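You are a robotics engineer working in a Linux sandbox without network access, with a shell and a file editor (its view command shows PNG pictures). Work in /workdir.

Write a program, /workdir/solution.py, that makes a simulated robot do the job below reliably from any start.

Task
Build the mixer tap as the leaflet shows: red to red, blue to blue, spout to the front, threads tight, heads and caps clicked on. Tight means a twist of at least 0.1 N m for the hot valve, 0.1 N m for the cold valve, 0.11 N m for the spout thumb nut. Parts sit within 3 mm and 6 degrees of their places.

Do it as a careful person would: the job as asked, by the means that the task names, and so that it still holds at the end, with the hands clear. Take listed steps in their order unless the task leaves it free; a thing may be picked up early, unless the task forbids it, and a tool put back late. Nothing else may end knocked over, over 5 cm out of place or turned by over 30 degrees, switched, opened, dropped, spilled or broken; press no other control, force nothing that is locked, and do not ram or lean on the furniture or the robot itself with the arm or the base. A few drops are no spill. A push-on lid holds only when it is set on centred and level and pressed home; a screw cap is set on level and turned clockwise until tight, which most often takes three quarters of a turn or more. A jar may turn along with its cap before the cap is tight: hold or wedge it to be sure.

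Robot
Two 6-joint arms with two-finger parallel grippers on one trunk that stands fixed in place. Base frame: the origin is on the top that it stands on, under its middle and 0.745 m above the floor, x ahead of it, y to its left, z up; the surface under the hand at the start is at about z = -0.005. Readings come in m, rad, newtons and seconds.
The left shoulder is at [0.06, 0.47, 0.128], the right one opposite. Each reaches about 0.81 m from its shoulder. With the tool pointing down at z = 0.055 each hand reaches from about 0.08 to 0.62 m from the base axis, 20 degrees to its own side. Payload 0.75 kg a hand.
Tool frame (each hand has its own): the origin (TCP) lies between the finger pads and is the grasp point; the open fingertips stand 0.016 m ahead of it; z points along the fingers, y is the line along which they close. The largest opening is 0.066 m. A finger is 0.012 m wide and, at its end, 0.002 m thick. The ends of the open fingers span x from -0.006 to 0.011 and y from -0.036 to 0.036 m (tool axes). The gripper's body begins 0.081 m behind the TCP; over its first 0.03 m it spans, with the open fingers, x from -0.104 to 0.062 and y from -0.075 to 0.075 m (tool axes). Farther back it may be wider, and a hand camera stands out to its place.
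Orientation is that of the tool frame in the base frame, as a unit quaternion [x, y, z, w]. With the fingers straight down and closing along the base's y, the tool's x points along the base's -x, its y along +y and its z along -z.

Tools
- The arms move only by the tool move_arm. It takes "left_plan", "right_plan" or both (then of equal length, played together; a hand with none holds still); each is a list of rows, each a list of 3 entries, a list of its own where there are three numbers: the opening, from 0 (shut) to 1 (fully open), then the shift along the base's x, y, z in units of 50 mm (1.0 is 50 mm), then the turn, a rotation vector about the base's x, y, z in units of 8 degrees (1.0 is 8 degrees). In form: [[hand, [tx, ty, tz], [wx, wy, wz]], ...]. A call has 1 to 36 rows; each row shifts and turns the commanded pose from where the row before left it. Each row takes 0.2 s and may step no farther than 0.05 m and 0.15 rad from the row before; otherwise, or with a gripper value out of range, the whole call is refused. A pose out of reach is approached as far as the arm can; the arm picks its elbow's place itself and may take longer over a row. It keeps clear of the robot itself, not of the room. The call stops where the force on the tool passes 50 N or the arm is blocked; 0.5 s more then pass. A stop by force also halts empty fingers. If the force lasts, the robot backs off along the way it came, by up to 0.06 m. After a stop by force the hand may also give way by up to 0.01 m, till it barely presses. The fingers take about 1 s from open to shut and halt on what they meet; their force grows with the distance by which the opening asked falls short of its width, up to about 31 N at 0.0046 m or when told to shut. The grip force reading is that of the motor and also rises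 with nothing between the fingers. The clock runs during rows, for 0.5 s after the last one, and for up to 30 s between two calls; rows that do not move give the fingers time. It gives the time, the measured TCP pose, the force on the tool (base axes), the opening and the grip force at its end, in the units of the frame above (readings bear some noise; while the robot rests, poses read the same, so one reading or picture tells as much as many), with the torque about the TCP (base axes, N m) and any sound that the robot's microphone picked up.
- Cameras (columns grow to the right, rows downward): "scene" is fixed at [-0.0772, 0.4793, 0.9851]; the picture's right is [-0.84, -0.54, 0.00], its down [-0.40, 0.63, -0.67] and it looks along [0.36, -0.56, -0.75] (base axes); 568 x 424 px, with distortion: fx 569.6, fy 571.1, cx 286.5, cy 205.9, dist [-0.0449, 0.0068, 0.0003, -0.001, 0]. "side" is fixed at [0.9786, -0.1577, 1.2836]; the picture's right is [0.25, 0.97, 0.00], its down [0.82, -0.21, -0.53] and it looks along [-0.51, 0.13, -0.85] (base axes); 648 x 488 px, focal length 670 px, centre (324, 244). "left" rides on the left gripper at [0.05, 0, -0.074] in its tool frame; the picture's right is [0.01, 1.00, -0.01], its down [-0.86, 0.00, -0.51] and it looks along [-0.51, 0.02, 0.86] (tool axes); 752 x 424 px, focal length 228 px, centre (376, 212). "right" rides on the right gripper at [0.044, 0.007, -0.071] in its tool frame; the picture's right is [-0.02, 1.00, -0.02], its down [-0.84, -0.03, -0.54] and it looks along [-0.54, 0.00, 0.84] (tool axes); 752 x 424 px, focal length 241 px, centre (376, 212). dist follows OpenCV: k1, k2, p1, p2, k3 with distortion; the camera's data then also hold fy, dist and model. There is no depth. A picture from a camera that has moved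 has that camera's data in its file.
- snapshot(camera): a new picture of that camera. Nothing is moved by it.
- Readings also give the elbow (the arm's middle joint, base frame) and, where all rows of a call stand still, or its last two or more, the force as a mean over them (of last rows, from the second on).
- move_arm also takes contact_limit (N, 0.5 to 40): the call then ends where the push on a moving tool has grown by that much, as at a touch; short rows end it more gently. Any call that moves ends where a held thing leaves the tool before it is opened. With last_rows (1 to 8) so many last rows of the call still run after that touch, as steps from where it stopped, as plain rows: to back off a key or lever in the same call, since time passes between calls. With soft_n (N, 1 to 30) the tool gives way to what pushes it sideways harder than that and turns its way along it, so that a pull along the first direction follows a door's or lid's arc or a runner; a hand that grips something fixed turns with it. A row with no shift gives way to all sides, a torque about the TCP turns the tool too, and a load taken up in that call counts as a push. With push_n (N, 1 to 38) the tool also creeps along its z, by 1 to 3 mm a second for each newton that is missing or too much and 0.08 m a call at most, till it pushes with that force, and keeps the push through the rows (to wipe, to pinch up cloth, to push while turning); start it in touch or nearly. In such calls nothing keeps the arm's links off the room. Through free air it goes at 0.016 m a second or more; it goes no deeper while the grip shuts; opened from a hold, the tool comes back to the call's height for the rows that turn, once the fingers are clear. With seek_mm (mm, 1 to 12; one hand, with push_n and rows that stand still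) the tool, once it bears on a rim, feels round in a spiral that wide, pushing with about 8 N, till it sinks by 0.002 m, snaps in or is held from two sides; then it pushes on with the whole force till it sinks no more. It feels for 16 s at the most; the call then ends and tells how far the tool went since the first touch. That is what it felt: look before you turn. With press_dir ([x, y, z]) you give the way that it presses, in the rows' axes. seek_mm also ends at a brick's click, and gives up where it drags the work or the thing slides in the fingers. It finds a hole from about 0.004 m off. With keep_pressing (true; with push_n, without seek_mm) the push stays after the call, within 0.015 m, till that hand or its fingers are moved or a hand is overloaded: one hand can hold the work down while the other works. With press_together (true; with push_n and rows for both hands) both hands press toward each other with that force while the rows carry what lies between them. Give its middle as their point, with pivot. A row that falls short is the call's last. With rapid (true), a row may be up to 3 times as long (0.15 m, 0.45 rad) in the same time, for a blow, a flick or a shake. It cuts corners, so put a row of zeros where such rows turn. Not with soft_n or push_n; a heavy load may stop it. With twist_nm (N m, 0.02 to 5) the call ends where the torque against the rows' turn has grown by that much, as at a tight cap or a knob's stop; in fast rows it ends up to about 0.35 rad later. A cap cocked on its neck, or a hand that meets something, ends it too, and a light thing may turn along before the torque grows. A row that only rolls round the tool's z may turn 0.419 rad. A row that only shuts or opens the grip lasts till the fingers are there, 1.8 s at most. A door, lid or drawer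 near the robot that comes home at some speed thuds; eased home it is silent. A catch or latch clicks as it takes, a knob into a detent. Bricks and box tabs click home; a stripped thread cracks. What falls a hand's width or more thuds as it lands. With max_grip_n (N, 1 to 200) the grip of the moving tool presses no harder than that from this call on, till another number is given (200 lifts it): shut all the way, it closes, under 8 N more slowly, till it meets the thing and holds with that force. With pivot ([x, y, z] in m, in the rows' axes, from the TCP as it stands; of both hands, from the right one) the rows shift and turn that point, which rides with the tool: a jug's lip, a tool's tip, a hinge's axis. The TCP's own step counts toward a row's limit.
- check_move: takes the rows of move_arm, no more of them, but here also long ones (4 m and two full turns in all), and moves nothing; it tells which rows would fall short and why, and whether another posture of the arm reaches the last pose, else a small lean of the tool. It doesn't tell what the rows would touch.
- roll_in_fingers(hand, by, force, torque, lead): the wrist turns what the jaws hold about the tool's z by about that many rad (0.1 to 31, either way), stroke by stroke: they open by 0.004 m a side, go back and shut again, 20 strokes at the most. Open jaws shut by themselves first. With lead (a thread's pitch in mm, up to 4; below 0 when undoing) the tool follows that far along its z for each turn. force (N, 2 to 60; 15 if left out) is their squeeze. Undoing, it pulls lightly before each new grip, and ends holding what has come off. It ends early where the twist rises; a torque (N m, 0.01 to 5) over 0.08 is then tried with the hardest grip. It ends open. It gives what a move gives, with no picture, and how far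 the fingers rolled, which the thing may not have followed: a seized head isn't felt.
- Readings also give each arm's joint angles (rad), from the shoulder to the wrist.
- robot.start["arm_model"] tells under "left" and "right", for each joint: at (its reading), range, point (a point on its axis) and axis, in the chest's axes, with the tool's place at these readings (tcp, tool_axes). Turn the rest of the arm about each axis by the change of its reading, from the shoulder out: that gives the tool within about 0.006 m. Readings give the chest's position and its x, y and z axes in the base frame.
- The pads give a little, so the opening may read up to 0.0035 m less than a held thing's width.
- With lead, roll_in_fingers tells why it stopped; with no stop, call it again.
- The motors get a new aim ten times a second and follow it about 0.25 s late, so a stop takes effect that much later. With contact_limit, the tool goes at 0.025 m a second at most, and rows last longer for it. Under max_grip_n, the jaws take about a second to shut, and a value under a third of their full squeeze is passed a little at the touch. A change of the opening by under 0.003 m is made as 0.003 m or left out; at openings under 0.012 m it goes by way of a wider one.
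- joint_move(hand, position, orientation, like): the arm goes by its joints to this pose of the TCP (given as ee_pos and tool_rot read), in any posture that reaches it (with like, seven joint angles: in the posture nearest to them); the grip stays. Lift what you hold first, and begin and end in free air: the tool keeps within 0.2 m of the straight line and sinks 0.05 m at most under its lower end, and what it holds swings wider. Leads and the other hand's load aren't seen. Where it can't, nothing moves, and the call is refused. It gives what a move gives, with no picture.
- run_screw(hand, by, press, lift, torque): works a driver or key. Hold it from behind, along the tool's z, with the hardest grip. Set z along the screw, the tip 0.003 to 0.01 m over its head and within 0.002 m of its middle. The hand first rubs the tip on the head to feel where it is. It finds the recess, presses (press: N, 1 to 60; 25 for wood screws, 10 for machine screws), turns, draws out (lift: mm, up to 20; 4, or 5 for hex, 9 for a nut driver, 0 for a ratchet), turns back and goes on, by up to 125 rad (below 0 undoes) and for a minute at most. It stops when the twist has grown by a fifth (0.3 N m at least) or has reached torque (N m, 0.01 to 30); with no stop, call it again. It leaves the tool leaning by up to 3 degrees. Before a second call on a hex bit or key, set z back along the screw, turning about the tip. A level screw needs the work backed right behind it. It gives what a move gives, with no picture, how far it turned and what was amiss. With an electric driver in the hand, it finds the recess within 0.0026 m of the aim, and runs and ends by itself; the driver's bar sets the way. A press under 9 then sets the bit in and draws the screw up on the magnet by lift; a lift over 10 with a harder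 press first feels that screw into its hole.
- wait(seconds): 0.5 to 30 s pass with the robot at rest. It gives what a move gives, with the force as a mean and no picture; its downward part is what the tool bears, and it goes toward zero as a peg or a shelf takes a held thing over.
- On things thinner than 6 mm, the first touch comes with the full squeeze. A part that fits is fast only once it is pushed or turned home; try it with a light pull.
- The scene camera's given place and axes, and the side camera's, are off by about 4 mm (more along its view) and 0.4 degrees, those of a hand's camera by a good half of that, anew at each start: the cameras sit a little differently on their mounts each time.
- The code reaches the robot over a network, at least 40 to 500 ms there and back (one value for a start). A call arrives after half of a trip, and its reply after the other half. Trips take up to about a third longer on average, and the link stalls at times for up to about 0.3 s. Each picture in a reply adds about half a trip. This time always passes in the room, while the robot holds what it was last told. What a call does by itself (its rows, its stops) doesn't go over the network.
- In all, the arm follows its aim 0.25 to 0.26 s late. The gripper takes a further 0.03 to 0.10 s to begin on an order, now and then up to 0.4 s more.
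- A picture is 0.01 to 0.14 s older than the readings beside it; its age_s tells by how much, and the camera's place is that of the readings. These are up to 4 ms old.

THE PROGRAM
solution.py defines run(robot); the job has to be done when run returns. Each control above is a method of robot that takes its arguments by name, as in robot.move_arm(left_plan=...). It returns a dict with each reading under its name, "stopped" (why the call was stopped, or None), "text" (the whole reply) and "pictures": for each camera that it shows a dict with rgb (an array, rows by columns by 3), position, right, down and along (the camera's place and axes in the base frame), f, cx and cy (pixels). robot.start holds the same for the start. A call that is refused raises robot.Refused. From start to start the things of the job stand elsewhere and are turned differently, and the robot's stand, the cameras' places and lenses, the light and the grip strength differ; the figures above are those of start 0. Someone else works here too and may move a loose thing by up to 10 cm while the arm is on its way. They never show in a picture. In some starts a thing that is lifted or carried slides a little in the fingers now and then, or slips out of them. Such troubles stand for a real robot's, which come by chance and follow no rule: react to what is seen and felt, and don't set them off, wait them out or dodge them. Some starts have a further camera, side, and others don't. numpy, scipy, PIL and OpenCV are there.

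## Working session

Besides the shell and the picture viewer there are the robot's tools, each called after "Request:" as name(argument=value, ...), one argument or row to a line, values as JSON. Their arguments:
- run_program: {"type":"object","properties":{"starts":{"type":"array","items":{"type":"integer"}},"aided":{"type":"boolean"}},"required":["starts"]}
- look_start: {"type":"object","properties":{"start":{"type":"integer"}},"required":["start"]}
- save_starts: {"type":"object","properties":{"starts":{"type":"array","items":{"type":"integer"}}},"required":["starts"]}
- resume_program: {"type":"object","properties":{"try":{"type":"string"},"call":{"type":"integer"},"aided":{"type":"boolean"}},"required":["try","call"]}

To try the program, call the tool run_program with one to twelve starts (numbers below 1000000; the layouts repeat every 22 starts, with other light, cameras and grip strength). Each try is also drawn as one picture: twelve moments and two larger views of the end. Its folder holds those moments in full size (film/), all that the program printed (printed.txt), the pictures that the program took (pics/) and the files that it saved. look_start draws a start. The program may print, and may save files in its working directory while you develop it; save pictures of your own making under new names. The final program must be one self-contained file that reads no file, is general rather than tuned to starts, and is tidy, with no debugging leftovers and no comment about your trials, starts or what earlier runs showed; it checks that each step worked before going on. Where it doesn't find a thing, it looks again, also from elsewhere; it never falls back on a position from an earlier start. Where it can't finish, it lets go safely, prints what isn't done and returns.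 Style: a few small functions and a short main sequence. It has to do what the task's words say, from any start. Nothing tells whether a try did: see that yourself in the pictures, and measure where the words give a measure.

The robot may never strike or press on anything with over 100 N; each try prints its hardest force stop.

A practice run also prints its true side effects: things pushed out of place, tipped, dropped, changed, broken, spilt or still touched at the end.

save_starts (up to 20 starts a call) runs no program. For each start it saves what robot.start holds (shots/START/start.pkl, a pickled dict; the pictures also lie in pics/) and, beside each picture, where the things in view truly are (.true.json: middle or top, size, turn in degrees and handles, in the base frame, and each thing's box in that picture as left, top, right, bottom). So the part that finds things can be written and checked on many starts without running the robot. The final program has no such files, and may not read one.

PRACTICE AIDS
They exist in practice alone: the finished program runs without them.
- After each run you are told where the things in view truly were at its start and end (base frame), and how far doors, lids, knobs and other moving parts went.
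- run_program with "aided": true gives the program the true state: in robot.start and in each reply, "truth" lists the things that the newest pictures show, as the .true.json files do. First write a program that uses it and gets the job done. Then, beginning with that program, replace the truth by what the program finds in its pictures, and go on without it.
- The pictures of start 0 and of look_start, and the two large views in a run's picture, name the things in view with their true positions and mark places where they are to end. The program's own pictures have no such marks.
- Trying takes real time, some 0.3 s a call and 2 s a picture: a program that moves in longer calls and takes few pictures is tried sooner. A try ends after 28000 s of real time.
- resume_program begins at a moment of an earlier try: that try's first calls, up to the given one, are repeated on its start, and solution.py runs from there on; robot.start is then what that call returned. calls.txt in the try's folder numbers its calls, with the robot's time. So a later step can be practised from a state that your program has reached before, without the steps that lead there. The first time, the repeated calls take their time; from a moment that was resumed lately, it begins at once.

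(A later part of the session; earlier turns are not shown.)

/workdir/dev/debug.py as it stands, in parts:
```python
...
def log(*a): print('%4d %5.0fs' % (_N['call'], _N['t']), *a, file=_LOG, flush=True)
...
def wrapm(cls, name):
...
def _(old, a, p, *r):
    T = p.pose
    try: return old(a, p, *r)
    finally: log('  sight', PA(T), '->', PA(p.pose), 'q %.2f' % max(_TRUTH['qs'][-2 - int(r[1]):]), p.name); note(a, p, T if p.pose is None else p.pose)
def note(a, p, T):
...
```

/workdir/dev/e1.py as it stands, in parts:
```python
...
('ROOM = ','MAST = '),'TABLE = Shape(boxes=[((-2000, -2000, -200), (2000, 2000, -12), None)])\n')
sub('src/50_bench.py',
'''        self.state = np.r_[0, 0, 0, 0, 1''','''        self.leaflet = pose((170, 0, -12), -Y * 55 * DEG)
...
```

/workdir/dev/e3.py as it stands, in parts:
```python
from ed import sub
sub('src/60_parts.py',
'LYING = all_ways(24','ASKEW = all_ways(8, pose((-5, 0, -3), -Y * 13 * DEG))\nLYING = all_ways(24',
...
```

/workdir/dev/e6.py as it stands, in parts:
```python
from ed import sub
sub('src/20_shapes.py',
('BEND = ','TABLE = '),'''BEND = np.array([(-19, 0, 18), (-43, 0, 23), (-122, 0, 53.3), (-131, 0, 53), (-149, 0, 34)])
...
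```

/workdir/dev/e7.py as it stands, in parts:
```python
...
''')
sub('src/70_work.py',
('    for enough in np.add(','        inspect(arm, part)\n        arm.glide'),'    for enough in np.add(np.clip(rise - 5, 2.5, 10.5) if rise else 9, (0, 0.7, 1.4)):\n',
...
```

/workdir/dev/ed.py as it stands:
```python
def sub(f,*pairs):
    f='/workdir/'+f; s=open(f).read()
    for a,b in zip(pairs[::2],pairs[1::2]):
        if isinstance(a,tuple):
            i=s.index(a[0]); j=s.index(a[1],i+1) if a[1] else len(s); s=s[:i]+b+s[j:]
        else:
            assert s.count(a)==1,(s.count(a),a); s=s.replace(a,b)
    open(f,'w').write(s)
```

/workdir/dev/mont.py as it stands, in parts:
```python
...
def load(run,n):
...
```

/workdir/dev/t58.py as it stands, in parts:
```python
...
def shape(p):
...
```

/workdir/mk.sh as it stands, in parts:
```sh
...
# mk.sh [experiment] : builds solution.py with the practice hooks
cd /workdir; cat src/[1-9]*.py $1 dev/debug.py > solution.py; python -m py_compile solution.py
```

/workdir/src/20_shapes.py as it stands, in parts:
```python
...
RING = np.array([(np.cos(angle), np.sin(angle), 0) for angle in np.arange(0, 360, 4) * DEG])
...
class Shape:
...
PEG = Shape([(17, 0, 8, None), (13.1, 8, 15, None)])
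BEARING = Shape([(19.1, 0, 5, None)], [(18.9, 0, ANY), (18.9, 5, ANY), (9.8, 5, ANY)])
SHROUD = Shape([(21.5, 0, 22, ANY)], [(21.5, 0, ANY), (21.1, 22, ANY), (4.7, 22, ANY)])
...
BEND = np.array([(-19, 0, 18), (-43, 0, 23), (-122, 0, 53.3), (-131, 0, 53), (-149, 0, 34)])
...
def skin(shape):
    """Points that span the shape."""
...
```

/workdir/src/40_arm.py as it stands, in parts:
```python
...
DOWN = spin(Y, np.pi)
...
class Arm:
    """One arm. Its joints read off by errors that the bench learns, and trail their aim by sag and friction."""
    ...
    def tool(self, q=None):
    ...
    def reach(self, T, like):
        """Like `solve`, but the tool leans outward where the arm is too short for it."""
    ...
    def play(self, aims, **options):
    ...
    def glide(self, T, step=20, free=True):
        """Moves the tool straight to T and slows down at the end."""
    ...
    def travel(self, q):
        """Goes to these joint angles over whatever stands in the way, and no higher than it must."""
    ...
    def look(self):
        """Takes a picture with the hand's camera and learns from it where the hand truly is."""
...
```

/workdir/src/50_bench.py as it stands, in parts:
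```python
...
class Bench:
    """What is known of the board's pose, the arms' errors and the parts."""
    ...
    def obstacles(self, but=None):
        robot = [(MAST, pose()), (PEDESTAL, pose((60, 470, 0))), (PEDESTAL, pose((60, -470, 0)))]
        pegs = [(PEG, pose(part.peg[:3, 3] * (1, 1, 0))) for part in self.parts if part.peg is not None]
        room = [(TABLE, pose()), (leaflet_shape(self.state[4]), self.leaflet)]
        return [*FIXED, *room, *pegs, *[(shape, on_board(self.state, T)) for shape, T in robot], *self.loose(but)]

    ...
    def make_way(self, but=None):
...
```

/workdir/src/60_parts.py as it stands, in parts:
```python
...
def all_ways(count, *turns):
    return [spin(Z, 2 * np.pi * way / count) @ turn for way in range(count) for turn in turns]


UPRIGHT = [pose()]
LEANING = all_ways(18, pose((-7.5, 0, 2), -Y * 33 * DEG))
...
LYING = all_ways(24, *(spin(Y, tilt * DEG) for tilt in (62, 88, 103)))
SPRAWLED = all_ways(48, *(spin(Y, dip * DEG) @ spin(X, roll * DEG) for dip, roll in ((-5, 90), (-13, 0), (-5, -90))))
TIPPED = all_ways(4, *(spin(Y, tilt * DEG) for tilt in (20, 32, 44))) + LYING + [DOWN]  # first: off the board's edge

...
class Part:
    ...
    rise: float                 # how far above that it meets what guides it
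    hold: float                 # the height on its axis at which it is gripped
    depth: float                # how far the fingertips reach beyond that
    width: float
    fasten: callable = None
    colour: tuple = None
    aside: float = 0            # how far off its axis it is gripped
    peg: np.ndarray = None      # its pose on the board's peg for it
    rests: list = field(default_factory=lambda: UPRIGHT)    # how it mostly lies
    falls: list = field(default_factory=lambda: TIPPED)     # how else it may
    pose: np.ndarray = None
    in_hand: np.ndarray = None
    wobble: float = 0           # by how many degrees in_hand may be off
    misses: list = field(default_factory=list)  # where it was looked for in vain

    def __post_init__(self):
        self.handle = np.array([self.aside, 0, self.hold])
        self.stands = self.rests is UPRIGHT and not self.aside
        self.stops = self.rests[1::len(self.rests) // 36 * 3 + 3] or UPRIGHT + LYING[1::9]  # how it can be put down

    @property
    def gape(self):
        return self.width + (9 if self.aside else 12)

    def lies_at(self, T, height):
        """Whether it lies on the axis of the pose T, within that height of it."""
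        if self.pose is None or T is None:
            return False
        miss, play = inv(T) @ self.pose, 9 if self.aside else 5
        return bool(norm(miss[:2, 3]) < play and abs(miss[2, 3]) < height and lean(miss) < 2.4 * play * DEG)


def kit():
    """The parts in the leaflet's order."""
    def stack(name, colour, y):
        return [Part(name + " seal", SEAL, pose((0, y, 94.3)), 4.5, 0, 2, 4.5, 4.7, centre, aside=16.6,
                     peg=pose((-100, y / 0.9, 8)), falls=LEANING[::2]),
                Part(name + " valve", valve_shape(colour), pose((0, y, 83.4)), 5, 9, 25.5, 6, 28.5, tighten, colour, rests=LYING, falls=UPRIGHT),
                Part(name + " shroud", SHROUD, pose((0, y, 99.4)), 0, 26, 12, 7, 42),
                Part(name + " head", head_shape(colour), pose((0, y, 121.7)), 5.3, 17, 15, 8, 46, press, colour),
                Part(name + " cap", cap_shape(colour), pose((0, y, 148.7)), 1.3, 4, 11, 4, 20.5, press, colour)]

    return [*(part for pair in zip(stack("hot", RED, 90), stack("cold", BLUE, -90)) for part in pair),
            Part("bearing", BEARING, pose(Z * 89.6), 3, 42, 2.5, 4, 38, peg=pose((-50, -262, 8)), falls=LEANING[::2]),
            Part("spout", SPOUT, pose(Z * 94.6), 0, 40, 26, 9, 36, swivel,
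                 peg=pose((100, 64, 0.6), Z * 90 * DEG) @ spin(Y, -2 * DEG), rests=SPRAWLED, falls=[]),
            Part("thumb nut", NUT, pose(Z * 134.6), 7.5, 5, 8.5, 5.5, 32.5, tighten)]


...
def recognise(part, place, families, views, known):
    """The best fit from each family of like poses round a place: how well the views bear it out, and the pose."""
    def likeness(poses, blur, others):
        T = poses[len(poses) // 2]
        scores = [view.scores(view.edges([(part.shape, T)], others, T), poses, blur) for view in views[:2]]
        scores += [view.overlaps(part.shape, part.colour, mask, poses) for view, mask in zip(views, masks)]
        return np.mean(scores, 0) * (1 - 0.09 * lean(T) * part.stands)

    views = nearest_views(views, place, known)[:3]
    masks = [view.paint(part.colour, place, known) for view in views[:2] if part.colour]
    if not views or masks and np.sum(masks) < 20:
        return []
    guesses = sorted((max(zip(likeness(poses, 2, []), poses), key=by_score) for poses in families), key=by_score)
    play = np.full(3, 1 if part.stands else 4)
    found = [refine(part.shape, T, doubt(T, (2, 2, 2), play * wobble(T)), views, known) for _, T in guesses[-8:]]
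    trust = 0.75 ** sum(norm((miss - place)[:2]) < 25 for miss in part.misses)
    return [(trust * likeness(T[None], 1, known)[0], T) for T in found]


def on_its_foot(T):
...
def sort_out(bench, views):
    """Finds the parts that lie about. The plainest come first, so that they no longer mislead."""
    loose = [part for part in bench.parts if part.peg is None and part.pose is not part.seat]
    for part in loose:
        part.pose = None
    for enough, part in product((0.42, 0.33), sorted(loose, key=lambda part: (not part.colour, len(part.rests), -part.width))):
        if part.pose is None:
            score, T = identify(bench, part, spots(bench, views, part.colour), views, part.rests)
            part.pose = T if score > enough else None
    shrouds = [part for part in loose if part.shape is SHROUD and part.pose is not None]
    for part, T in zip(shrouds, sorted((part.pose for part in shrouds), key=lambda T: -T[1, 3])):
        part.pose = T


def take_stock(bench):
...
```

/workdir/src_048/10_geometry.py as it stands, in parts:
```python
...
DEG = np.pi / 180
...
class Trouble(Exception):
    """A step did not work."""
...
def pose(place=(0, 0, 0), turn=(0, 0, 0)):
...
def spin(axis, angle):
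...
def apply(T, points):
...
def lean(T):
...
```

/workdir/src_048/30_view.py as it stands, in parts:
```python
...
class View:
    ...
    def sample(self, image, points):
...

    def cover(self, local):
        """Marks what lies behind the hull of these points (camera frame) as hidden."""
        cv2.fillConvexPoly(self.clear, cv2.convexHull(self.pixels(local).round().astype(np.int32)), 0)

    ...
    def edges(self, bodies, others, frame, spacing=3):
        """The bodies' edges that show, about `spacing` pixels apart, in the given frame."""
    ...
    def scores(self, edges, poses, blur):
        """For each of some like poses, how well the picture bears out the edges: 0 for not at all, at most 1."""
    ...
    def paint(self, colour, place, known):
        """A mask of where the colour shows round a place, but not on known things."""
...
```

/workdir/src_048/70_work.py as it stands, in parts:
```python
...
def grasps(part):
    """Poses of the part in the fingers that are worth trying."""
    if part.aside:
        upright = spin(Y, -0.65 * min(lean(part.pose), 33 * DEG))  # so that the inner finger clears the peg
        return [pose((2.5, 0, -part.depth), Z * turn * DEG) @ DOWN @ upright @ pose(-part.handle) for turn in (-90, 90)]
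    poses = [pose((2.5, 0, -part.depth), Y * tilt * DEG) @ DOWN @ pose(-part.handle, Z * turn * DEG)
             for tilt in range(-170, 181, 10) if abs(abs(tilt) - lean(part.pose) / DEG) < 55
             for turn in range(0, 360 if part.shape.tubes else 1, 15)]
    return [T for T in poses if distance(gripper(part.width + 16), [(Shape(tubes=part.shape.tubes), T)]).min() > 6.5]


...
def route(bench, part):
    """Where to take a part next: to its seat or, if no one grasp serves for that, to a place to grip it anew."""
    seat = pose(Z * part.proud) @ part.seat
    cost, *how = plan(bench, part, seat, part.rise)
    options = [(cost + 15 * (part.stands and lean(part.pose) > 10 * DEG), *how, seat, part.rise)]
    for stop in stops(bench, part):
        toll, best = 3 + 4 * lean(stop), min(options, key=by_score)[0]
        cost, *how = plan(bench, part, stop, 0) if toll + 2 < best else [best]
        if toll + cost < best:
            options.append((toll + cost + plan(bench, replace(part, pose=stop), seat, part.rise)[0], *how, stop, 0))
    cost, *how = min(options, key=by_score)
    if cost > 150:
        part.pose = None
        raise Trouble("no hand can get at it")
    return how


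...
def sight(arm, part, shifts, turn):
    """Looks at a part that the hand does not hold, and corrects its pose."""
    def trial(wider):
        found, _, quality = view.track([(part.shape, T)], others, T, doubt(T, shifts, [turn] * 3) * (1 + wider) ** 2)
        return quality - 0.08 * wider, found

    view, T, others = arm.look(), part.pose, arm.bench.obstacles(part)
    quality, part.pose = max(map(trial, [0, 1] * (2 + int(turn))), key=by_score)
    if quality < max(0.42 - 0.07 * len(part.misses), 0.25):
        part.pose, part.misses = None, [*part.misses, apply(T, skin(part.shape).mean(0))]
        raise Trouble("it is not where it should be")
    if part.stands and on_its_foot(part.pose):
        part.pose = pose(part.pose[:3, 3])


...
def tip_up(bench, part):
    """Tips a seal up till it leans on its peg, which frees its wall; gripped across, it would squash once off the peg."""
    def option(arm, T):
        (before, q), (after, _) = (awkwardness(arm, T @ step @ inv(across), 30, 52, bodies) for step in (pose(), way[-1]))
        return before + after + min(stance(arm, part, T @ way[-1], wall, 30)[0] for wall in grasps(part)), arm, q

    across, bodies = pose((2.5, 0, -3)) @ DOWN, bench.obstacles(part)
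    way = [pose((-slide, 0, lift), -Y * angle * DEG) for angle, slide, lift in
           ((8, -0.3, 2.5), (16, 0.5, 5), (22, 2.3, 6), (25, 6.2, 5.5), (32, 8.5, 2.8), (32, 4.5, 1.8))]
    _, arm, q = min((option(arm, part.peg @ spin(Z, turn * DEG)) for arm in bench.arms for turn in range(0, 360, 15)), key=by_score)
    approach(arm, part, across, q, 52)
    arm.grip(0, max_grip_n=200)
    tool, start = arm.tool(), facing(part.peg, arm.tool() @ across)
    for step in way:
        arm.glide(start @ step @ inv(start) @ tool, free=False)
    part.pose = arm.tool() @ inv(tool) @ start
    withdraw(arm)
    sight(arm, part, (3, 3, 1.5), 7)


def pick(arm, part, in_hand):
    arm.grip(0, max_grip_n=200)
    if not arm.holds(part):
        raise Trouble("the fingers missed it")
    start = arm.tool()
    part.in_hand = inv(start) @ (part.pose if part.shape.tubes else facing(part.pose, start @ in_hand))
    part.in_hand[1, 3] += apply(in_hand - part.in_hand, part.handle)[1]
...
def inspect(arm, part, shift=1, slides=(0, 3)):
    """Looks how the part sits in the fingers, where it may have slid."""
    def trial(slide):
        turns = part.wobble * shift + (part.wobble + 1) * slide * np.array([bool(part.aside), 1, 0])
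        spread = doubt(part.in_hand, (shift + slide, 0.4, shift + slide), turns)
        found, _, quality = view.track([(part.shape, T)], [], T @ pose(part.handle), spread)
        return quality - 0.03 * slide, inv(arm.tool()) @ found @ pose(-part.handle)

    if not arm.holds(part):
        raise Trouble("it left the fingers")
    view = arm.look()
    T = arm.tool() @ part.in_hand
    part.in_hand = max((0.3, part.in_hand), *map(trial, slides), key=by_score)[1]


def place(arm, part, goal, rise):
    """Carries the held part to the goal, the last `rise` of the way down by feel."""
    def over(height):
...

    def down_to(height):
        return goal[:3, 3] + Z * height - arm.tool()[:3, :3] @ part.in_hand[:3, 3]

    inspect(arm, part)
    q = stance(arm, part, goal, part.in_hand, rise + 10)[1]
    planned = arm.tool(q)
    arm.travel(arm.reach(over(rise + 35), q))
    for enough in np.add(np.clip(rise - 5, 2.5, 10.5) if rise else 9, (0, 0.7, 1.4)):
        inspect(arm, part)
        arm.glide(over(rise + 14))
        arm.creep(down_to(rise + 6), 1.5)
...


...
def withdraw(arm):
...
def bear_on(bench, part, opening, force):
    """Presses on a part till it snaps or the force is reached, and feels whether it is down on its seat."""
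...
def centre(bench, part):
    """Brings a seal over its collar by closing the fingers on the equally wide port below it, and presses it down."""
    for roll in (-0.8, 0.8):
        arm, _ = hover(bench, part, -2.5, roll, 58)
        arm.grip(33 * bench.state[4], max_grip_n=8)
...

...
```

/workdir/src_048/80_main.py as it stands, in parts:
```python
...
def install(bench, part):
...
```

```bash
cd /workdir/dev && python3 - <<'E'
from ed import sub
sub('src/60_parts.py',
"    return [spin(Z, 2 * np.pi * way / count) @ turn for way in range(count) for turn in turns]",
"    return tuple(spin(Z, 2 * np.pi * way / count) @ turn for way in range(count) for turn in turns)",
"UPRIGHT = [pose()]","UPRIGHT = (pose(),)",
"+ LYING + [DOWN]","+ LYING + (DOWN,)",
('    rests: list','    pose: np.ndarray = None'),
'''    rests: tuple = UPRIGHT      # how it mostly lies
    falls: tuple = TIPPED       # how else it may
    stops: tuple = UPRIGHT + LYING[1::9]  # how it can be put down
''',
('        self.stops = self.rests','\n    @property'),'',
"tighten, colour, rests=LYING, falls=UPRIGHT),","tighten, colour,\n                     rests=LYING, falls=UPRIGHT, stops=LYING[1::9]),",
"rests=SPRAWLED, falls=[]),","rests=SPRAWLED, falls=(), stops=SPRAWLED[1::12]),",
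'''    def lies_at(self, T, height):''','''    @property
    def toppled(self):
        """Whether it is best stood up before it goes to its seat."""
        return lean(self.pose) > 45 * DEG if self.shape.tubes else self.stands and lean(self.pose) > 10 * DEG

    def lies_at(self, T, height):''')
sub('src/70_work.py',
'''    poses = [pose((2.5, 0, -part.depth), Y * tilt * DEG) @ DOWN @ pose(-part.handle, Z * turn * DEG)''',
'''    if part.shape.tubes and part.toppled:
        return [pose((2.5, 0, -5), Y * tilt * DEG) @ DOWN @ spin(Z, turn) @ spin(X, roll * DEG) @ spin(Y, -21 * DEG) @ pose(-part.handle)
                for tilt, turn, roll in product(range(-40, 41, 20), (0, np.pi), (-45, 45))]
    poses = [pose((2.5, 0, -part.depth), Y * tilt * DEG) @ DOWN @ pose(-part.handle, Z * turn * DEG)''',
'''    seat = pose(Z * part.proud) @ part.seat
    cost, *how''','''    seat = pose(Z * part.proud) @ part.seat
    if part.shape.tubes:  # on its side, a spout can only be gripped by its tube
        part.handle, part.width = ((0.8, 0.2) @ BEND[1:3], 17.4) if part.toppled else (Z * part.hold, 36)
    cost, *how''',
"15 * (part.stands and lean(part.pose) > 10 * DEG)","15 * part.toppled",
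'''    """Looks how the part sits in the fingers, where it may have slid."""''',
'''    """Looks how the part sits in the fingers, where it may have slid; tells whether that could be made out."""''',
'''    part.in_hand = max((0.3, part.in_hand), *map(trial, slides), key=by_score)[1]
''','''    quality, part.in_hand = max((0.3, part.in_hand), *map(trial, slides), key=by_score)
    return quality > 0.3
''',
('    arm.travel(arm.reach(over(rise + 35), q))','        arm.glide(over(rise + 14))'),
'''    ahead = pose(goal[:3, :3] @ (-100, 0, 130) * bool(part.shape.tubes))  # a tube that has sunk hangs free there
    arm.travel(arm.reach(ahead @ over(rise + 35), q))
    if part.shape.tubes:
        check()
        arm.glide(over(rise + 35))
    for enough in np.add(np.clip(rise - 5, 2.5, 10.5) if rise else 9, (0, 0.7, 1.4)):
        check()
''',
'''    inspect(arm, part)
    q = stance''','''    def check():
        if not inspect(arm, part) and rise:
            raise Trouble("it has turned in the fingers")

    check()
    q = stance''',
'''        withdraw(arm)
    if abs(bear_on(bench, part, 30.5 * bench.state[4], 22)) > 2.5:
        raise Trouble("it is not down on the port")
''','''        withdraw(arm)
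        view = arm.look()
        grey = view.rgb.mean(2)
        gleam.append(np.percentile(view.sample(grey, apply(part.seat, RING * part.aside + Z * 3)), 80) / np.median(grey[view.clear > 0]))
    height = bear_on(bench, part, 30.5 * bench.state[4], 22)
    if np.mean(gleam) - 0.15 * height > 0.72:
        part.lose("the bare port shows")
    if height > 2.5:
        raise Trouble("it is not down on the port")
''',
'''    for roll in (-0.8, 0.8):
        arm, _''','''    gleam = []
    for roll in (-0.8, 0.8):
        arm, _''',
'''        part.pose, part.misses = None, [*part.misses, apply(T, skin(part.shape).mean(0))]
        raise Trouble("it is not where it should be")
''','''        part.pose = T
        part.lose("it is not where it should be")
''')
sub('src/60_parts.py','''    def lies_at(self, T, height):''','''    def lose(self, why):
        self.pose, self.misses = None, [*self.misses, apply(self.pose, skin(self.shape).mean(0))]
        raise Trouble(why)

    def lies_at(self, T, height):''')
sub('src/70_work.py','''    quality, part.pose = max(map(trial, [0, 1] * (2 + int(turn))), key=by_score)
''','''    quality, found = max(map(trial, [0, 1] * (2 + int(turn))), key=by_score)
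''','''        part.pose = T
        part.lose("it is not where it should be")
    if part.stands and on_its_foot(part.pose):
        part.pose = pose(part.pose[:3, 3])
''','''        part.lose("it is not where it should be")
    part.pose = pose(found[:3, 3]) if part.stands and on_its_foot(found) else found
''')
E
python3 t67.py 048_start42 1113 11 134
```

```text
  at [84. 96. 12.] 0.53 [68.5 106.3 18.2 lean 92.1 to -75 head -165]
  at [132.  72.  12.] 0.44 [102.0 96.5 17.7 lean 87.4 to -78 head -169]
  at [129. 120.  12.] 0.51 [100.3 117.9 18.6 lean 78.6 to -78 head -171]
  at [210.  90.   0.] 0.42 [199.2 51.4 13.9 lean 90.5 to 84 head -6]
  at [81. 48. 12.] 0.53 [70.7 102.8 17.0 lean 83.7 to -73 head -164]
  at [100.   62.8  35.6] 0.20 [100.0 64.0 0.6 lean 2.0 to -90 head 90]
  at [  0.    0.  129.6] 0.29 [0.2 -3.6 92.3 lean 31.4 to -109 head 65]
[101.8 117.0 18.6 lean 83.0 to -85 head -177] 17.90498661994934
38.2 27.5 0.8 27.4 0.9 27.7 1.0 31.9 27.8 1.2 27.5 1.8 27.2 2.3 74.0 557.1 108.8 48.1 32.0 32.0 32.1 46.6 46.3 46.0 46.1 46.4 46.7 49.0 50.4 27.7 0.8 29.5 51.8 27.4 1.3 27.2 2.7 27.1 2.2 37.1 91.3 59.0 27.4 0.7 
 right [-67.8 4.3 0.7 lean 48.7 to -62 head -165] [0.8 1.  0.8 0.5 1.  0.6] [35.1 -192.9 8.9 lean 13.0 to 150 head -30] tool [163.8 93.6 4.0 lean 34.7 to -93 head -18] 6.296193754193811 6.346954107284546
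```

```bash
cd /workdir/dev && python3 - <<'E'
from ed import sub
sub('src/20_shapes.py','BEARING = Shape','PIN = Shape([(7.5, 0, 15, None)])\nBEARING = Shape')
sub('src/50_bench.py','pegs = [(PEG, pose','pegs = [(PIN if part.shape.tubes else PEG, pose')
sub('src/60_parts.py',
"        scores = [view.scores(view.edges([(part.shape, T)], others, T), poses, blur) for view in views[:2]]\n",
"        scores = [view.scores(view.edges([(shape, T)], others, T), poses, blur) for view in views[:2] for shape in pieces]\n",
"    masks = [view.paint(","    pieces = [part.shape, replace(part.shape, tubes=[])] if part.shape.tubes else [part.shape]\n    masks = [view.paint(")
E
for n in 134 144 154; do python3 t67.py 048_start42 1113 11 $n | grep -v "^[0-9]"; done
```

```text
  at [93. 84. 12.] 0.48 [68.3 106.3 17.8 lean 93.5 to -74 head -164]
  at [129. 120.  12.] 0.42 [146.7 75.8 11.2 lean 91.2 to 75 head 165]
  at [210.  90.   0.] 0.33 [196.0 53.2 11.2 lean 96.8 to 92 head 1]
  at [ -27. -279.   12.] 0.43 [-48.4 -264.3 17.5 lean 95.2 to -86 head -176]
  at [-108.  159.   12.] 0.62 [-112.7 180.2 16.9 lean 96.8 to 2 head -91]
  at [100.   62.8  35.6] 0.23 [100.1 63.5 -0.2 lean 2.1 to -90 head 90]
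  at [  0.    0.  129.6] 0.30 [-1.7 -2.6 91.2 lean 30.4 to -99 head 55]
[68.3 106.3 17.8 lean 93.5 to -74 head -164] 23.543914079666138
 right [-67.8 4.3 0.7 lean 48.7 to -62 head -165] [0.8 0.9 1.  0.8 1.  0.2] [35.1 -192.9 8.9 lean 13.0 to 150 head -30] tool [133.4 97.8 0.4 lean 45.4 to -83 head -5] -5.738709187965578 5.683485746383667
  at [93. 84. 12.] 0.40 [69.0 105.2 15.2 lean 93.4 to -78 head -168]
  at [81. 48. 12.] 0.38 [76.6 69.1 18.3 lean 101.8 to -63 head -151]
  at [210.  90.   0.] 0.35 [190.4 66.7 7.9 lean 104.5 to 87 head 1]
  at [129. 117.  12.] 0.41 [106.7 111.0 16.0 lean 81.9 to -78 head -172]
  at [ -30. -276.   12.] 0.43 [-39.8 -262.9 18.7 lean 94.0 to -89 head -179]
  at [100.   62.8  35.6] 0.25 [100.3 63.1 -0.4 lean 2.1 to -85 head 90]
  at [  0.    0.  129.6] 0.32 [2.1 -4.8 91.3 lean 30.3 to -109 head 142]
[-39.8 -262.9 18.7 lean 94.0 to -89 head -179] 24.66096258163452
 right [-62.4 4.3 -21.4 lean 42.0 to -80 head -165] [-0.1  0.6  1.8  0.6  1.4 -0.5] [35.8 -190.0 8.9 lean 13.0 to 180 head 0] tool [20.8 -286.8 7.1 lean 53.2 to -79 head -4] -3.3998971578783426 7.609966993331909
  at [93. 87. 12.] 0.49 [68.5 106.2 18.3 lean 90.5 to -76 head -166]
  at [78. 48. 12.] 0.41 [62.2 98.4 18.0 lean 84.0 to -67 head -159]
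  at [210.  90.   0.] 0.40 [191.6 66.6 6.9 lean 105.7 to 89 head 2]
  at [129. 117.  12.] 0.46 [107.7 112.4 18.1 lean 83.5 to -83 head -175]
  at [ -27. -276.   12.] 0.42 [-18.0 -262.0 17.5 lean 93.0 to -88 head 2]
  at [100.   62.8  35.6] 0.27 [101.4 64.0 -1.7 lean 2.4 to -79 head 91]
  at [  0.    0.  129.6] 0.33 [-0.6 -7.1 88.6 lean 24.8 to -106 head 77]
[68.5 106.2 18.3 lean 90.5 to -76 head -166] 23.874694108963013
 right [-67.8 4.3 0.7 lean 48.7 to -62 head -165] [0.8 0.8 1.1 0.7 0.9 0.2] [35.1 -192.9 8.9 lean 13.0 to 150 head -30] tool [134.5 94.9 6.6 lean 43.3 to -90 head -7] -4.615299582630276 5.951923131942749
```

```bash
cd /workdir/runs && for r in 037* 038* 041* 042* 047*; do echo $r $(grep END $r/log.txt) $(stat -c %y $r/start.pkl | cut -c12-19); done; free -m; nproc
```

```text
037_start4 918 1278s END real 1407 s, cpu 1 s 13:58:28
038_start1 1029 1573s END real 1653 s, cpu 281 s 14:02:26
038_start2 776 991s END real 1339 s, cpu 67 s 14:02:25
038_start4 683 985s END real 1272 s, cpu 54 s 14:02:23
041_start14 130 203s END real 214 s, cpu 26 s 16:42:04
041_start17 137 222s END real 241 s, cpu 28 s 16:42:04
042_start14 199 265s END real 244 s, cpu 1 s 16:52:35
047_start22 1467 2370s END real 3656 s, cpu 129 s 21:55:09
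047_start28 1389 1849s END real 2888 s, cpu 128 s 21:55:42
047_start29 1430 2173s END real 3346 s, cpu 131 s 21:55:12
047_start31 1335 2112s END real 3105 s, cpu 123 s 21:55:14
047_start32 1463 1925s END real 3006 s, cpu 122 s 21:55:40
047_start37 1473 2254s END real 3431 s, cpu 122 s 21:55:17
               total        used        free      shared  buff/cache   available
Mem:            3984         362        3389          13         492        3622
Swap:              0           0           0
2
```

```bash
cd /workdir && cat mk.sh && cat > dev/x7.py <<'E'

# practice only: lets parts fall on purpose, to exercise the recovery
_R = np.random.default_rng(); _DROP = {}; _jump, _travel, _pick = Arm.jump, Arm.travel, pick
def _due(a, phase):
    if a.load and _DROP.setdefault(a.load.name, _R.choice(3, p=(.25, .55, .2)) if _R.random() < 0.4 or a.load.shape.tubes else -1) == phase:
        _DROP[a.load.name] = -1; return True
def _drop(a):
    log('SAY TEST DROP', a.load.name, a.tool()[:3, 3])
    if a.load.shape.tubes and _R.random() < 0.5:
        for g in (8, 5, 3): a.play([a.aim] * 3, max_grip_n=g)
        a.play([a.aim] * 2, max_grip_n=200); log('SAY TEST DROOP'); return
    a.jaws = a.opening + 8; a.play([a.aim] * 4); a.jaws = 0; a.play([a.aim] * 4)
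def jump(a, aim):
    if _due(a, 1): _jump(a, a.aim + _R.random() * (aim - a.aim)); _drop(a)
    _jump(a, aim)
def travel(a, q):
    _travel(a, q)
    if _due(a, 2): _drop(a)
def pick(a, *r):
    _pick(a, *r)
    if _due(a, 0): _drop(a)
Arm.jump, Arm.travel = jump, travel
def run(robot):
    bench = Bench(robot, kit()); take_stock(bench); bad = []
    for part in [*bench.parts, bench.parts[-2]]:
        group = part.name[:3] if part.name[:3] in ('hot', 'col') else 'mid'
        if group not in bad and not install(bench, part) and not part.name.endswith(('seal', 'shroud')): bad.append(group)
    bench.make_way()
E
cd dev && python3 - <<'E'
from ed import sub
sub('dev/debug.py',"max(_TRUTH['qs'][-2 - int(r[1]):])","max(_TRUTH['qs'][-4 - 2 * int(r[1]):])")
sub('src/70_work.py','''        view = arm.look()
        grey = view.rgb.mean(2)
        gleam.append(np.percentile(view.sample(grey, apply(part.seat, RING * part.aside + Z * 3)), 80) / np.median(grey[view.clear > 0]))
''','''        gleam.append(arm.look().gleam(apply(part.seat, RING * part.aside + Z * 3)))
''','''    if np.mean(gleam) - 0.15 * height > 0.72:
''','''    if np.mean(gleam) - 0.15 * height > 0.72:  # a bare port is brighter than the seal, and lower
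''')
sub('src/30_view.py','''    def cover(self, local):''','''    def gleam(self, points):
        """How bright the brighter of these points are, against the picture as a whole."""
        grey = self.rgb.mean(2)
        return np.percentile(self.sample(grey, points), 80) / np.median(grey[self.clear > 0])

    def cover(self, local):''')
open('/workdir/dev/debug.py','a').write('''@wrapm(View, 'gleam')
def _(old, v, p):
    r = old(v, p); log('GLEAM %.2f' % r); return r
''')
E
cd .. && ./mk.sh dev/x7.py && python3 -c "import solution" ; rm -f log.txt ck.pkl k.txt
```

```text
#!/bin/sh
# mk.sh [experiment] : builds solution.py with the practice hooks
cd /workdir; cat src/[1-9]*.py $1 dev/debug.py > solution.py; python -m py_compile solution.py
```

Request:
run_program(
  starts=[48,49,50,51,52,53],
  aided=true,
)

```text
start 48: the program ran to its end; ended at 3758 s after 2237 calls; force stops 0; side effects: mixer nut on the floor; picture: runs/049_start48/film.png
truly, at the start (base frame, m): valve seal middle [0.216, 0.036, 0.013], turned -85.0 degrees; valve shroud middle [0.289, 0.111, 0.014], turned 132.0 degrees; valve seal middle [0.229, -0.158, 0.013], turned 80.0 degrees; valve shroud middle [0.316, -0.254, 0.014], turned 98.0 degrees; spout bearing middle [0.289, -0.312, 0.013], turned 84.0 degrees; swivel spout middle [0.417, -0.053, 0.033], turned 4.0 degrees; hot valve middle [0.18, 0.173, 0.015], turned 146.0 degrees; hot tap head middle [0.375, 0.126, 0.019], turned -84.0 degrees; hot index cap middle [0.222, -0.081, 0.011], turned 12.0 degrees; cold valve middle [0.415, -0.395, 0.004], turned 144.0 degrees; cold tap head middle [0.419, -0.202, 0.019], turned 12.0 degrees; cold index cap middle [0.214, -0.029, 0.011], turned -88.0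 degrees; spout thumb nut middle [0.291, -0.388, 0.0], turned -151.0 degrees; mixer body middle [0.32, -0.055, 0.076], turned -86.0 degrees; mixer tap board middle [0.32, -0.055, 0.014], turned -86.0 degrees
truly, at the end (base frame, m): valve seal middle [0.352, 0.036, 0.097], turned -101.0 degrees; valve shroud middle [0.352, 0.036, 0.11], turned 95.0 degrees; valve seal middle [0.324, -0.097, 0.005], turned -143.0 degrees; valve shroud middle [0.392, -0.248, 0.014], turned 105.0 degrees; spout bearing middle [0.371, -0.05, 0.092], turned 162.0 degrees; swivel spout middle [0.303, -0.063, 0.125], turned -79.0 degrees; hot valve middle [0.352, 0.036, 0.113], turned 157.0 degrees; hot tap head middle [0.352, 0.036, 0.137], turned -101.0 degrees; hot index cap middle [0.352, 0.036, 0.155], turned -138.0 degrees; cold valve middle [0.36, -0.688, 0.004], turned 30.0 degrees; cold tap head middle [0.488, -0.183, 0.019], turned 20.0 degrees; cold index cap middle [0.261, -0.039, 0.011], turned -80.0 degrees; spout thumb nut middle [-1.581, -0.468, -0.732], turned -168.0 degrees
hot seal: it left the fingers
cold seal: it left the fingers
cold seal: it is not where it should be
cold seal: the bare port shows
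cold seal: the bare port shows
cold seal: the fingers missed it
cold seal: the fingers missed it
cold seal: no hand can get at it
cold seal: the fingers missed it
cold seal: no hand can get at it
hot valve: it left the fingers
cold valve: it left the fingers
cold valve: it is nowhere to be seen
cold valve: it is nowhere to be seen
cold valve: it is nowhere to be seen
cold valve: it is nowhere to be seen
cold valve: it is not where it should be
cold valve: it is nowhere to be seen
cold valve: it is nowhere to be seen
cold valve: it is nowhere to be seen
hot head: it left the fingers
hot cap: it left the fingers
bearing: it left the fingers
spout: it has turned in the fingers
thumb nut: it left the fingers
thumb nut: it is not where it should be
thumb nut: it is not where it should be
thumb nut: the fingers missed it
thumb nut: the fingers missed it
thumb nut: the fingers missed it
thumb nut: the fingers missed it
thumb nut: the fingers missed it
thumb nut: the fingers missed it

start 49: the program ran to its end; ended at 3986 s after 2492 calls; force stops 0; side effects: none; picture: runs/049_start49/film.png
truly, at the start (base frame, m): valve seal middle [0.244, 0.048, 0.021], turned -101.0 degrees; valve shroud middle [0.365, 0.117, 0.022], turned -178.0 degrees; valve seal middle [0.248, -0.145, 0.021], turned -96.0 degrees; valve shroud middle [0.303, -0.197, 0.022], turned -98.0 degrees; spout bearing middle [0.299, -0.303, 0.021], turned -107.0 degrees; swivel spout middle [0.439, -0.05, 0.041], turned 1.0 degrees; hot valve middle [0.292, 0.113, 0.023], turned 12.0 degrees; hot tap head middle [0.418, 0.15, 0.027], turned 61.0 degrees; hot index cap middle [0.266, -0.013, 0.018], turned -164.0 degrees; cold valve middle [0.467, -0.383, 0.012], turned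 -113.0 degrees; cold tap head middle [0.425, -0.206, 0.027], turned -119.0 degrees; cold index cap middle [0.246, -0.08, 0.018], turned -11.0 degrees; spout thumb nut middle [0.377, -0.291, 0.02], turned 49.0 degrees; mixer body middle [0.342, -0.047, 0.084], turned -89.0 degrees; mixer tap board middle [0.342, -0.047, 0.022], turned -89.0 degrees; mixer tap leaflet middle [0.599, -0.007, 0.132], turned -89.0 degrees
truly, at the end (base frame, m): valve seal middle [0.236, 0.027, 0.013], turned -169.0 degrees; valve shroud middle [0.345, 0.051, 0.118], turned 87.0 degrees; valve seal middle [0.348, -0.123, 0.104], turned -38.0 degrees; valve shroud middle [0.348, -0.124, 0.118], turned 130.0 degrees; spout bearing middle [0.347, -0.036, 0.1], turned -147.0 degrees; swivel spout middle [0.28, -0.041, 0.107], turned 94.0 degrees; hot valve middle [0.346, 0.051, 0.121], turned -89.0 degrees; hot tap head middle [0.346, 0.051, 0.144], turned 46.0 degrees; hot index cap middle [0.346, 0.051, 0.162], turned 58.0 degrees; cold valve middle [0.348, -0.123, 0.121], turned -39.0 degrees; cold tap head middle [0.348, -0.123, 0.144], turned 23.0 degrees; cold index cap middle [0.348, -0.123, 0.162], turned -69.0 degrees; spout thumb nut middle [0.347, -0.036, 0.15], turned 143.0 degrees
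hot seal: it left the fingers
hot seal: it is not where it should be
hot seal: the bare port shows
hot seal: it is not where it should be
hot seal: it is not where it should be
hot seal: the fingers missed it
hot seal: it is not where it should be
hot seal: it is not where it should be
hot seal: the fingers missed it
cold valve: it left the fingers
hot shroud: it left the fingers
cold head: it left the fingers
cold head: it is not where it should be
cold head: it is not where it should be
cold head: it did not click home
cold head: it is not where it should be
hot cap: it left the fingers
bearing: it left the fingers
spout: it has turned in the fingers
spout: it is not where it should be
spout: it is not where it should be

start 50: the program ran to its end; ended at 7011 s after 3803 calls; force stops 2, the hardest at 50 N; side effects: none; picture: runs/049_start50/film.png
truly, at the start (base frame, m): valve seal middle [0.132, 0.025, 0.022], turned 100.0 degrees; valve shroud middle [0.326, 0.173, 0.023], turned -179.0 degrees; valve seal middle [0.152, -0.18, 0.022], turned -74.0 degrees; valve shroud middle [0.346, -0.216, 0.023], turned 29.0 degrees; spout bearing middle [0.22, -0.339, 0.023], turned 108.0 degrees; swivel spout middle [0.346, -0.062, 0.043], turned 6.0 degrees; hot valve middle [0.044, 0.124, 0.013], turned -156.0 degrees; hot tap head middle [0.311, 0.095, 0.028], turned 168.0 degrees; hot index cap middle [0.145, -0.11, 0.02], turned -62.0 degrees; cold valve middle [0.265, -0.424, 0.013], turned -90.0 degrees; cold tap head middle [0.225, -0.236, 0.028], turned -3.0 degrees; cold index cap middle [0.133, -0.035, 0.02], turned 138.0 degrees; spout thumb nut middle [0.381, -0.311, 0.021], turned 49.0 degrees; mixer body middle [0.244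, -0.067, 0.089], turned -84.0 degrees; mixer tap board middle [0.244, -0.067, 0.023], turned -84.0 degrees
truly, at the end (base frame, m): valve seal middle [0.279, 0.018, 0.014], turned 140.0 degrees; valve shroud middle [0.329, 0.324, 0.011], turned -75.0 degrees; valve seal middle [0.18, -0.098, 0.11], turned -27.0 degrees; valve shroud middle [0.18, -0.098, 0.125], turned 35.0 degrees; spout bearing middle [0.185, -0.006, 0.106], turned 130.0 degrees; swivel spout middle [0.196, -0.197, 0.033], turned -92.0 degrees; hot valve middle [0.19, 0.086, 0.128], turned -54.0 degrees; hot tap head middle [0.128, 0.102, 0.028], turned -177.0 degrees; hot index cap middle [0.08, -0.034, 0.02], turned -71.0 degrees; cold valve middle [0.18, -0.098, 0.128], turned -54.0 degrees; cold tap head middle [0.18, -0.098, 0.153], turned 130.0 degrees; cold index cap middle [0.18, -0.098, 0.172], turned 123.0 degrees; spout thumb nut middle [0.281, -0.27, 0.021], turned 40.0 degrees
hot seal: it left the fingers
hot seal: it is not where it should be
hot seal: it is not where it should be
hot seal: it is not where it should be
hot seal: no hand can get at it
hot seal: the bare port shows
hot seal: it is not where it should be
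hot seal: it is not where it should be
hot seal: the fingers missed it
hot valve: it left the fingers
hot shroud: it left the fingers
hot shroud: it is not where it should be
hot shroud: it is not where it should be
hot shroud: it is not where it should be
hot shroud: it is not where it should be
hot shroud: the fingers missed it
hot shroud: it does not go in
hot shroud: it does not go in
hot shroud: it does not go in
hot head: it is not where it should be
hot head: it is not where it should be
hot head: it left the fingers
hot head: it is not where it should be
hot head: it is not where it should be
hot head: it is nowhere to be seen
hot head: it is not where it should be
hot head: the fingers missed it
hot head: the fingers missed it
cold head: it left the fingers
cold head: it is not where it should be
cold head: it is not where it should be
cold head: it is not where it should be
cold head: it did not click home
cold head: it is not where it should be
cold cap: it left the fingers
spout: it left the fingers
spout: it is not where it should be
spout: it is not where it should be
spout: no hand can get at it
spout: something is in the hand's way
spout: it is not where it should be
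spout: no hand can get at it
spout: it is not where it should be
spout: stopped in row 3 (right hand): the force on the tool passed its limit at 50 N (the readings are from after the stop); the commanded pose is now the measured one
spout: stopped in row 3 (right hand): the force on the tool passed its limit at 50 N (the readings are from after the stop); the commanded pose is now the measured one

start 51: the program ran to its end; ended at 3536 s after 1937 calls; force stops 0; side effects: none; picture: runs/049_start51/film.png
truly, at the start (base frame, m): valve seal middle [0.154, 0.077, 0.02], turned 84.0 degrees; valve shroud middle [0.201, 0.145, 0.021], turned -114.0 degrees; valve seal middle [0.172, -0.127, 0.02], turned 112.0 degrees; valve shroud middle [0.272, -0.23, 0.021], turned 82.0 degrees; spout bearing middle [0.238, -0.288, 0.021], turned -83.0 degrees; swivel spout middle [0.368, -0.013, 0.041], turned 5.0 degrees; hot valve middle [0.223, 0.222, 0.023], turned 14.0 degrees; hot tap head middle [0.35, -0.195, 0.026], turned 125.0 degrees; hot index cap middle [0.175, -0.03, 0.017], turned -138.0 degrees; cold valve middle [0.296, -0.314, 0.023], turned -130.0 degrees; cold tap head middle [0.363, 0.137, 0.026], turned -89.0 degrees; cold index cap middle [0.161, 0.007, 0.017], turned -50.0 degrees; spout thumb nut middle [0.159, -0.263, 0.019], turned 17.0 degrees; mixer body middle [0.266, -0.017, 0.087], turned -85.0 degrees; mixer tap board middle [0.266, -0.017, 0.021], turned -85.0 degrees; mixer tap leaflet middle [0.521, -0.021, 0.13], turned -86.0 degrees
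truly, at the end (base frame, m): valve seal middle [0.258, 0.075, 0.108], turned 154.0 degrees; valve shroud middle [0.257, 0.076, 0.123], turned 7.0 degrees; valve seal middle [0.273, -0.107, 0.108], turned 171.0 degrees; valve shroud middle [0.272, -0.108, 0.123], turned 77.0 degrees; spout bearing middle [0.265, -0.016, 0.104], turned -67.0 degrees; swivel spout middle [0.313, 0.036, 0.111], turned -42.0 degrees; hot valve middle [0.258, 0.076, 0.126], turned -43.0 degrees; hot tap head middle [0.258, 0.076, 0.151], turned -96.0 degrees; hot index cap middle [0.258, 0.076, 0.17], turned 174.0 degrees; cold valve middle [0.273, -0.108, 0.126], turned 49.0 degrees; cold tap head middle [0.347, -0.254, 0.026], turned 34.0 degrees; cold index cap middle [0.18, 0.031, 0.017], turned 0.0 degrees; spout thumb nut middle [0.159, -0.262, 0.019], turned 17.0 degrees
hot seal: it left the fingers
cold shroud: it left the fingers
hot head: it left the fingers
cold head: it left the fingers
cold head: it is not where it should be
cold head: it is not where it should be
cold head: it is not where it should be
cold head: the fingers missed it
cold head: the fingers missed it
cold head: it is nowhere to be seen
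cold head: it has turned in the fingers
cold head: it is not where it should be
cold head: it is not where it should be
hot cap: it left the fingers
spout: it has turned in the fingers
spout: it is not where it should be
spout: it is not where it should be
spout: its tube is not to be seen
spout: its tube is not to be seen
spout: it is not where it should be
spout: its tube is not to be seen
spout: its tube is not to be seen
spout: its tube is not to be seen

start 52: the program ran to its end; ended at 3071 s after 2063 calls; force stops 0; side effects: none; picture: runs/049_start52/film.png
truly, at the start (base frame, m): valve seal middle [0.24, 0.063, 0.018], turned -98.0 degrees; valve shroud middle [0.331, 0.141, 0.019], turned -123.0 degrees; valve seal middle [0.254, -0.14, 0.018], turned 82.0 degrees; valve shroud middle [0.356, -0.22, 0.019], turned 55.0 degrees; spout bearing middle [0.314, -0.302, 0.018], turned -59.0 degrees; swivel spout middle [0.451, -0.031, 0.039], turned 4.0 degrees; hot valve middle [0.485, 0.231, 0.014], turned 49.0 degrees; hot tap head middle [0.452, -0.218, 0.024], turned 76.0 degrees; hot index cap middle [0.249, -0.085, 0.015], turned 15.0 degrees; cold valve middle [0.407, -0.355, 0.012], turned -139.0 degrees; cold tap head middle [0.415, 0.133, 0.024], turned -126.0 degrees; cold index cap middle [0.243, -0.014, 0.015], turned 156.0 degrees; spout thumb nut middle [0.228, -0.252, 0.017], turned -11.0 degrees; mixer body middle [0.348, -0.032, 0.084], turned -86.0 degrees; mixer tap board middle [0.348, -0.032, 0.019], turned -86.0 degrees; mixer tap leaflet middle [0.614, -0.021, 0.128], turned -86.0 degrees
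truly, at the end (base frame, m): valve seal middle [0.344, 0.058, 0.105], turned -98.0 degrees; valve shroud middle [0.343, 0.059, 0.119], turned 71.0 degrees; valve seal middle [-0.028, -0.361, -0.003], turned -70.0 degrees; valve shroud middle [0.354, -0.125, 0.119], turned 132.0 degrees; spout bearing middle [0.348, -0.033, 0.1], turned -44.0 degrees; swivel spout middle [0.408, -0.234, 0.021], turned -164.0 degrees; hot valve middle [0.343, 0.058, 0.123], turned 63.0 degrees; hot tap head middle [0.343, 0.058, 0.147], turned -134.0 degrees; hot index cap middle [0.343, 0.058, 0.166], turned 29.0 degrees; cold valve middle [0.354, -0.124, 0.123], turned 61.0 degrees; cold tap head middle [0.354, -0.124, 0.147], turned -117.0 degrees; cold index cap middle [0.354, -0.124, 0.166], turned 131.0 degrees; spout thumb nut middle [0.229, -0.252, 0.017], turned -11.0 degrees
cold seal: it left the fingers
cold seal: it is not where it should be
cold seal: it is not where it should be
cold seal: the bare port shows
cold seal: the fingers missed it
cold seal: the fingers missed it
cold seal: the fingers missed it
cold seal: the fingers missed it
cold seal: the fingers missed it
hot shroud: it left the fingers
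cold head: it left the fingers
cold head: it left the fingers
spout: it left the fingers
spout: no hand can get at it
spout: it is not where it should be
spout: it is not where it should be
spout: stopped in row 7 (right hand): the arm was blocked (hand on something outside); the commanded pose is now the measured one
spout: no hand can get at it
spout: no hand can get at it
spout: it is not where it should be
spout: it is not where it should be

start 53: the program ran to its end; ended at 2703 s after 1803 calls; force stops 0; side effects: none; picture: runs/049_start53/film.png
truly, at the start (base frame, m): valve seal middle [0.24, 0.045, 0.018], turned 86.0 degrees; valve shroud middle [0.34, 0.131, 0.019], turned 130.0 degrees; valve seal middle [0.238, -0.145, 0.018], turned 95.0 degrees; valve shroud middle [0.311, -0.224, 0.019], turned -101.0 degrees; spout bearing middle [0.285, -0.299, 0.019], turned 109.0 degrees; swivel spout middle [0.428, -0.057, 0.038], turned -1.0 degrees; hot valve middle [0.195, 0.125, 0.013], turned -122.0 degrees; hot tap head middle [0.422, -0.233, 0.024], turned -19.0 degrees; hot index cap middle [0.231, -0.027, 0.016], turned 151.0 degrees; cold valve middle [0.342, -0.286, 0.021], turned 124.0 degrees; cold tap head middle [0.424, 0.085, 0.024], turned 21.0 degrees; cold index cap middle [0.237, -0.061, 0.016], turned 115.0 degrees; spout thumb nut middle [0.255, -0.373, 0.006], turned -142.0 degrees; mixer body middle [0.334, -0.051, 0.08], turned -90.0 degrees; mixer tap board middle [0.334, -0.051, 0.019], turned -90.0 degrees
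truly, at the end (base frame, m): valve seal middle [0.334, 0.032, 0.1], turned -3.0 degrees; valve shroud middle [0.334, 0.032, 0.113], turned 129.0 degrees; valve seal middle [0.332, -0.137, 0.1], turned 137.0 degrees; valve shroud middle [0.332, -0.138, 0.113], turned -11.0 degrees; spout bearing middle [0.333, -0.053, 0.096], turned 138.0 degrees; swivel spout middle [0.267, -0.052, 0.127], turned -91.0 degrees; hot valve middle [0.334, 0.032, 0.116], turned 49.0 degrees; hot tap head middle [0.334, 0.032, 0.139], turned 104.0 degrees; hot index cap middle [0.334, 0.032, 0.157], turned 153.0 degrees; cold valve middle [0.332, -0.138, 0.116], turned -21.0 degrees; cold tap head middle [0.332, -0.138, 0.139], turned 49.0 degrees; cold index cap middle [0.332, -0.138, 0.157], turned 66.0 degrees; spout thumb nut middle [0.333, -0.053, 0.144], turned -167.0 degrees
hot seal: it left the fingers
cold seal: it left the fingers
hot valve: it left the fingers
cold valve: it left the fingers
hot head: it left the fingers
cold head: it left the fingers
cold cap: it left the fingers
spout: it has turned in the fingers
```

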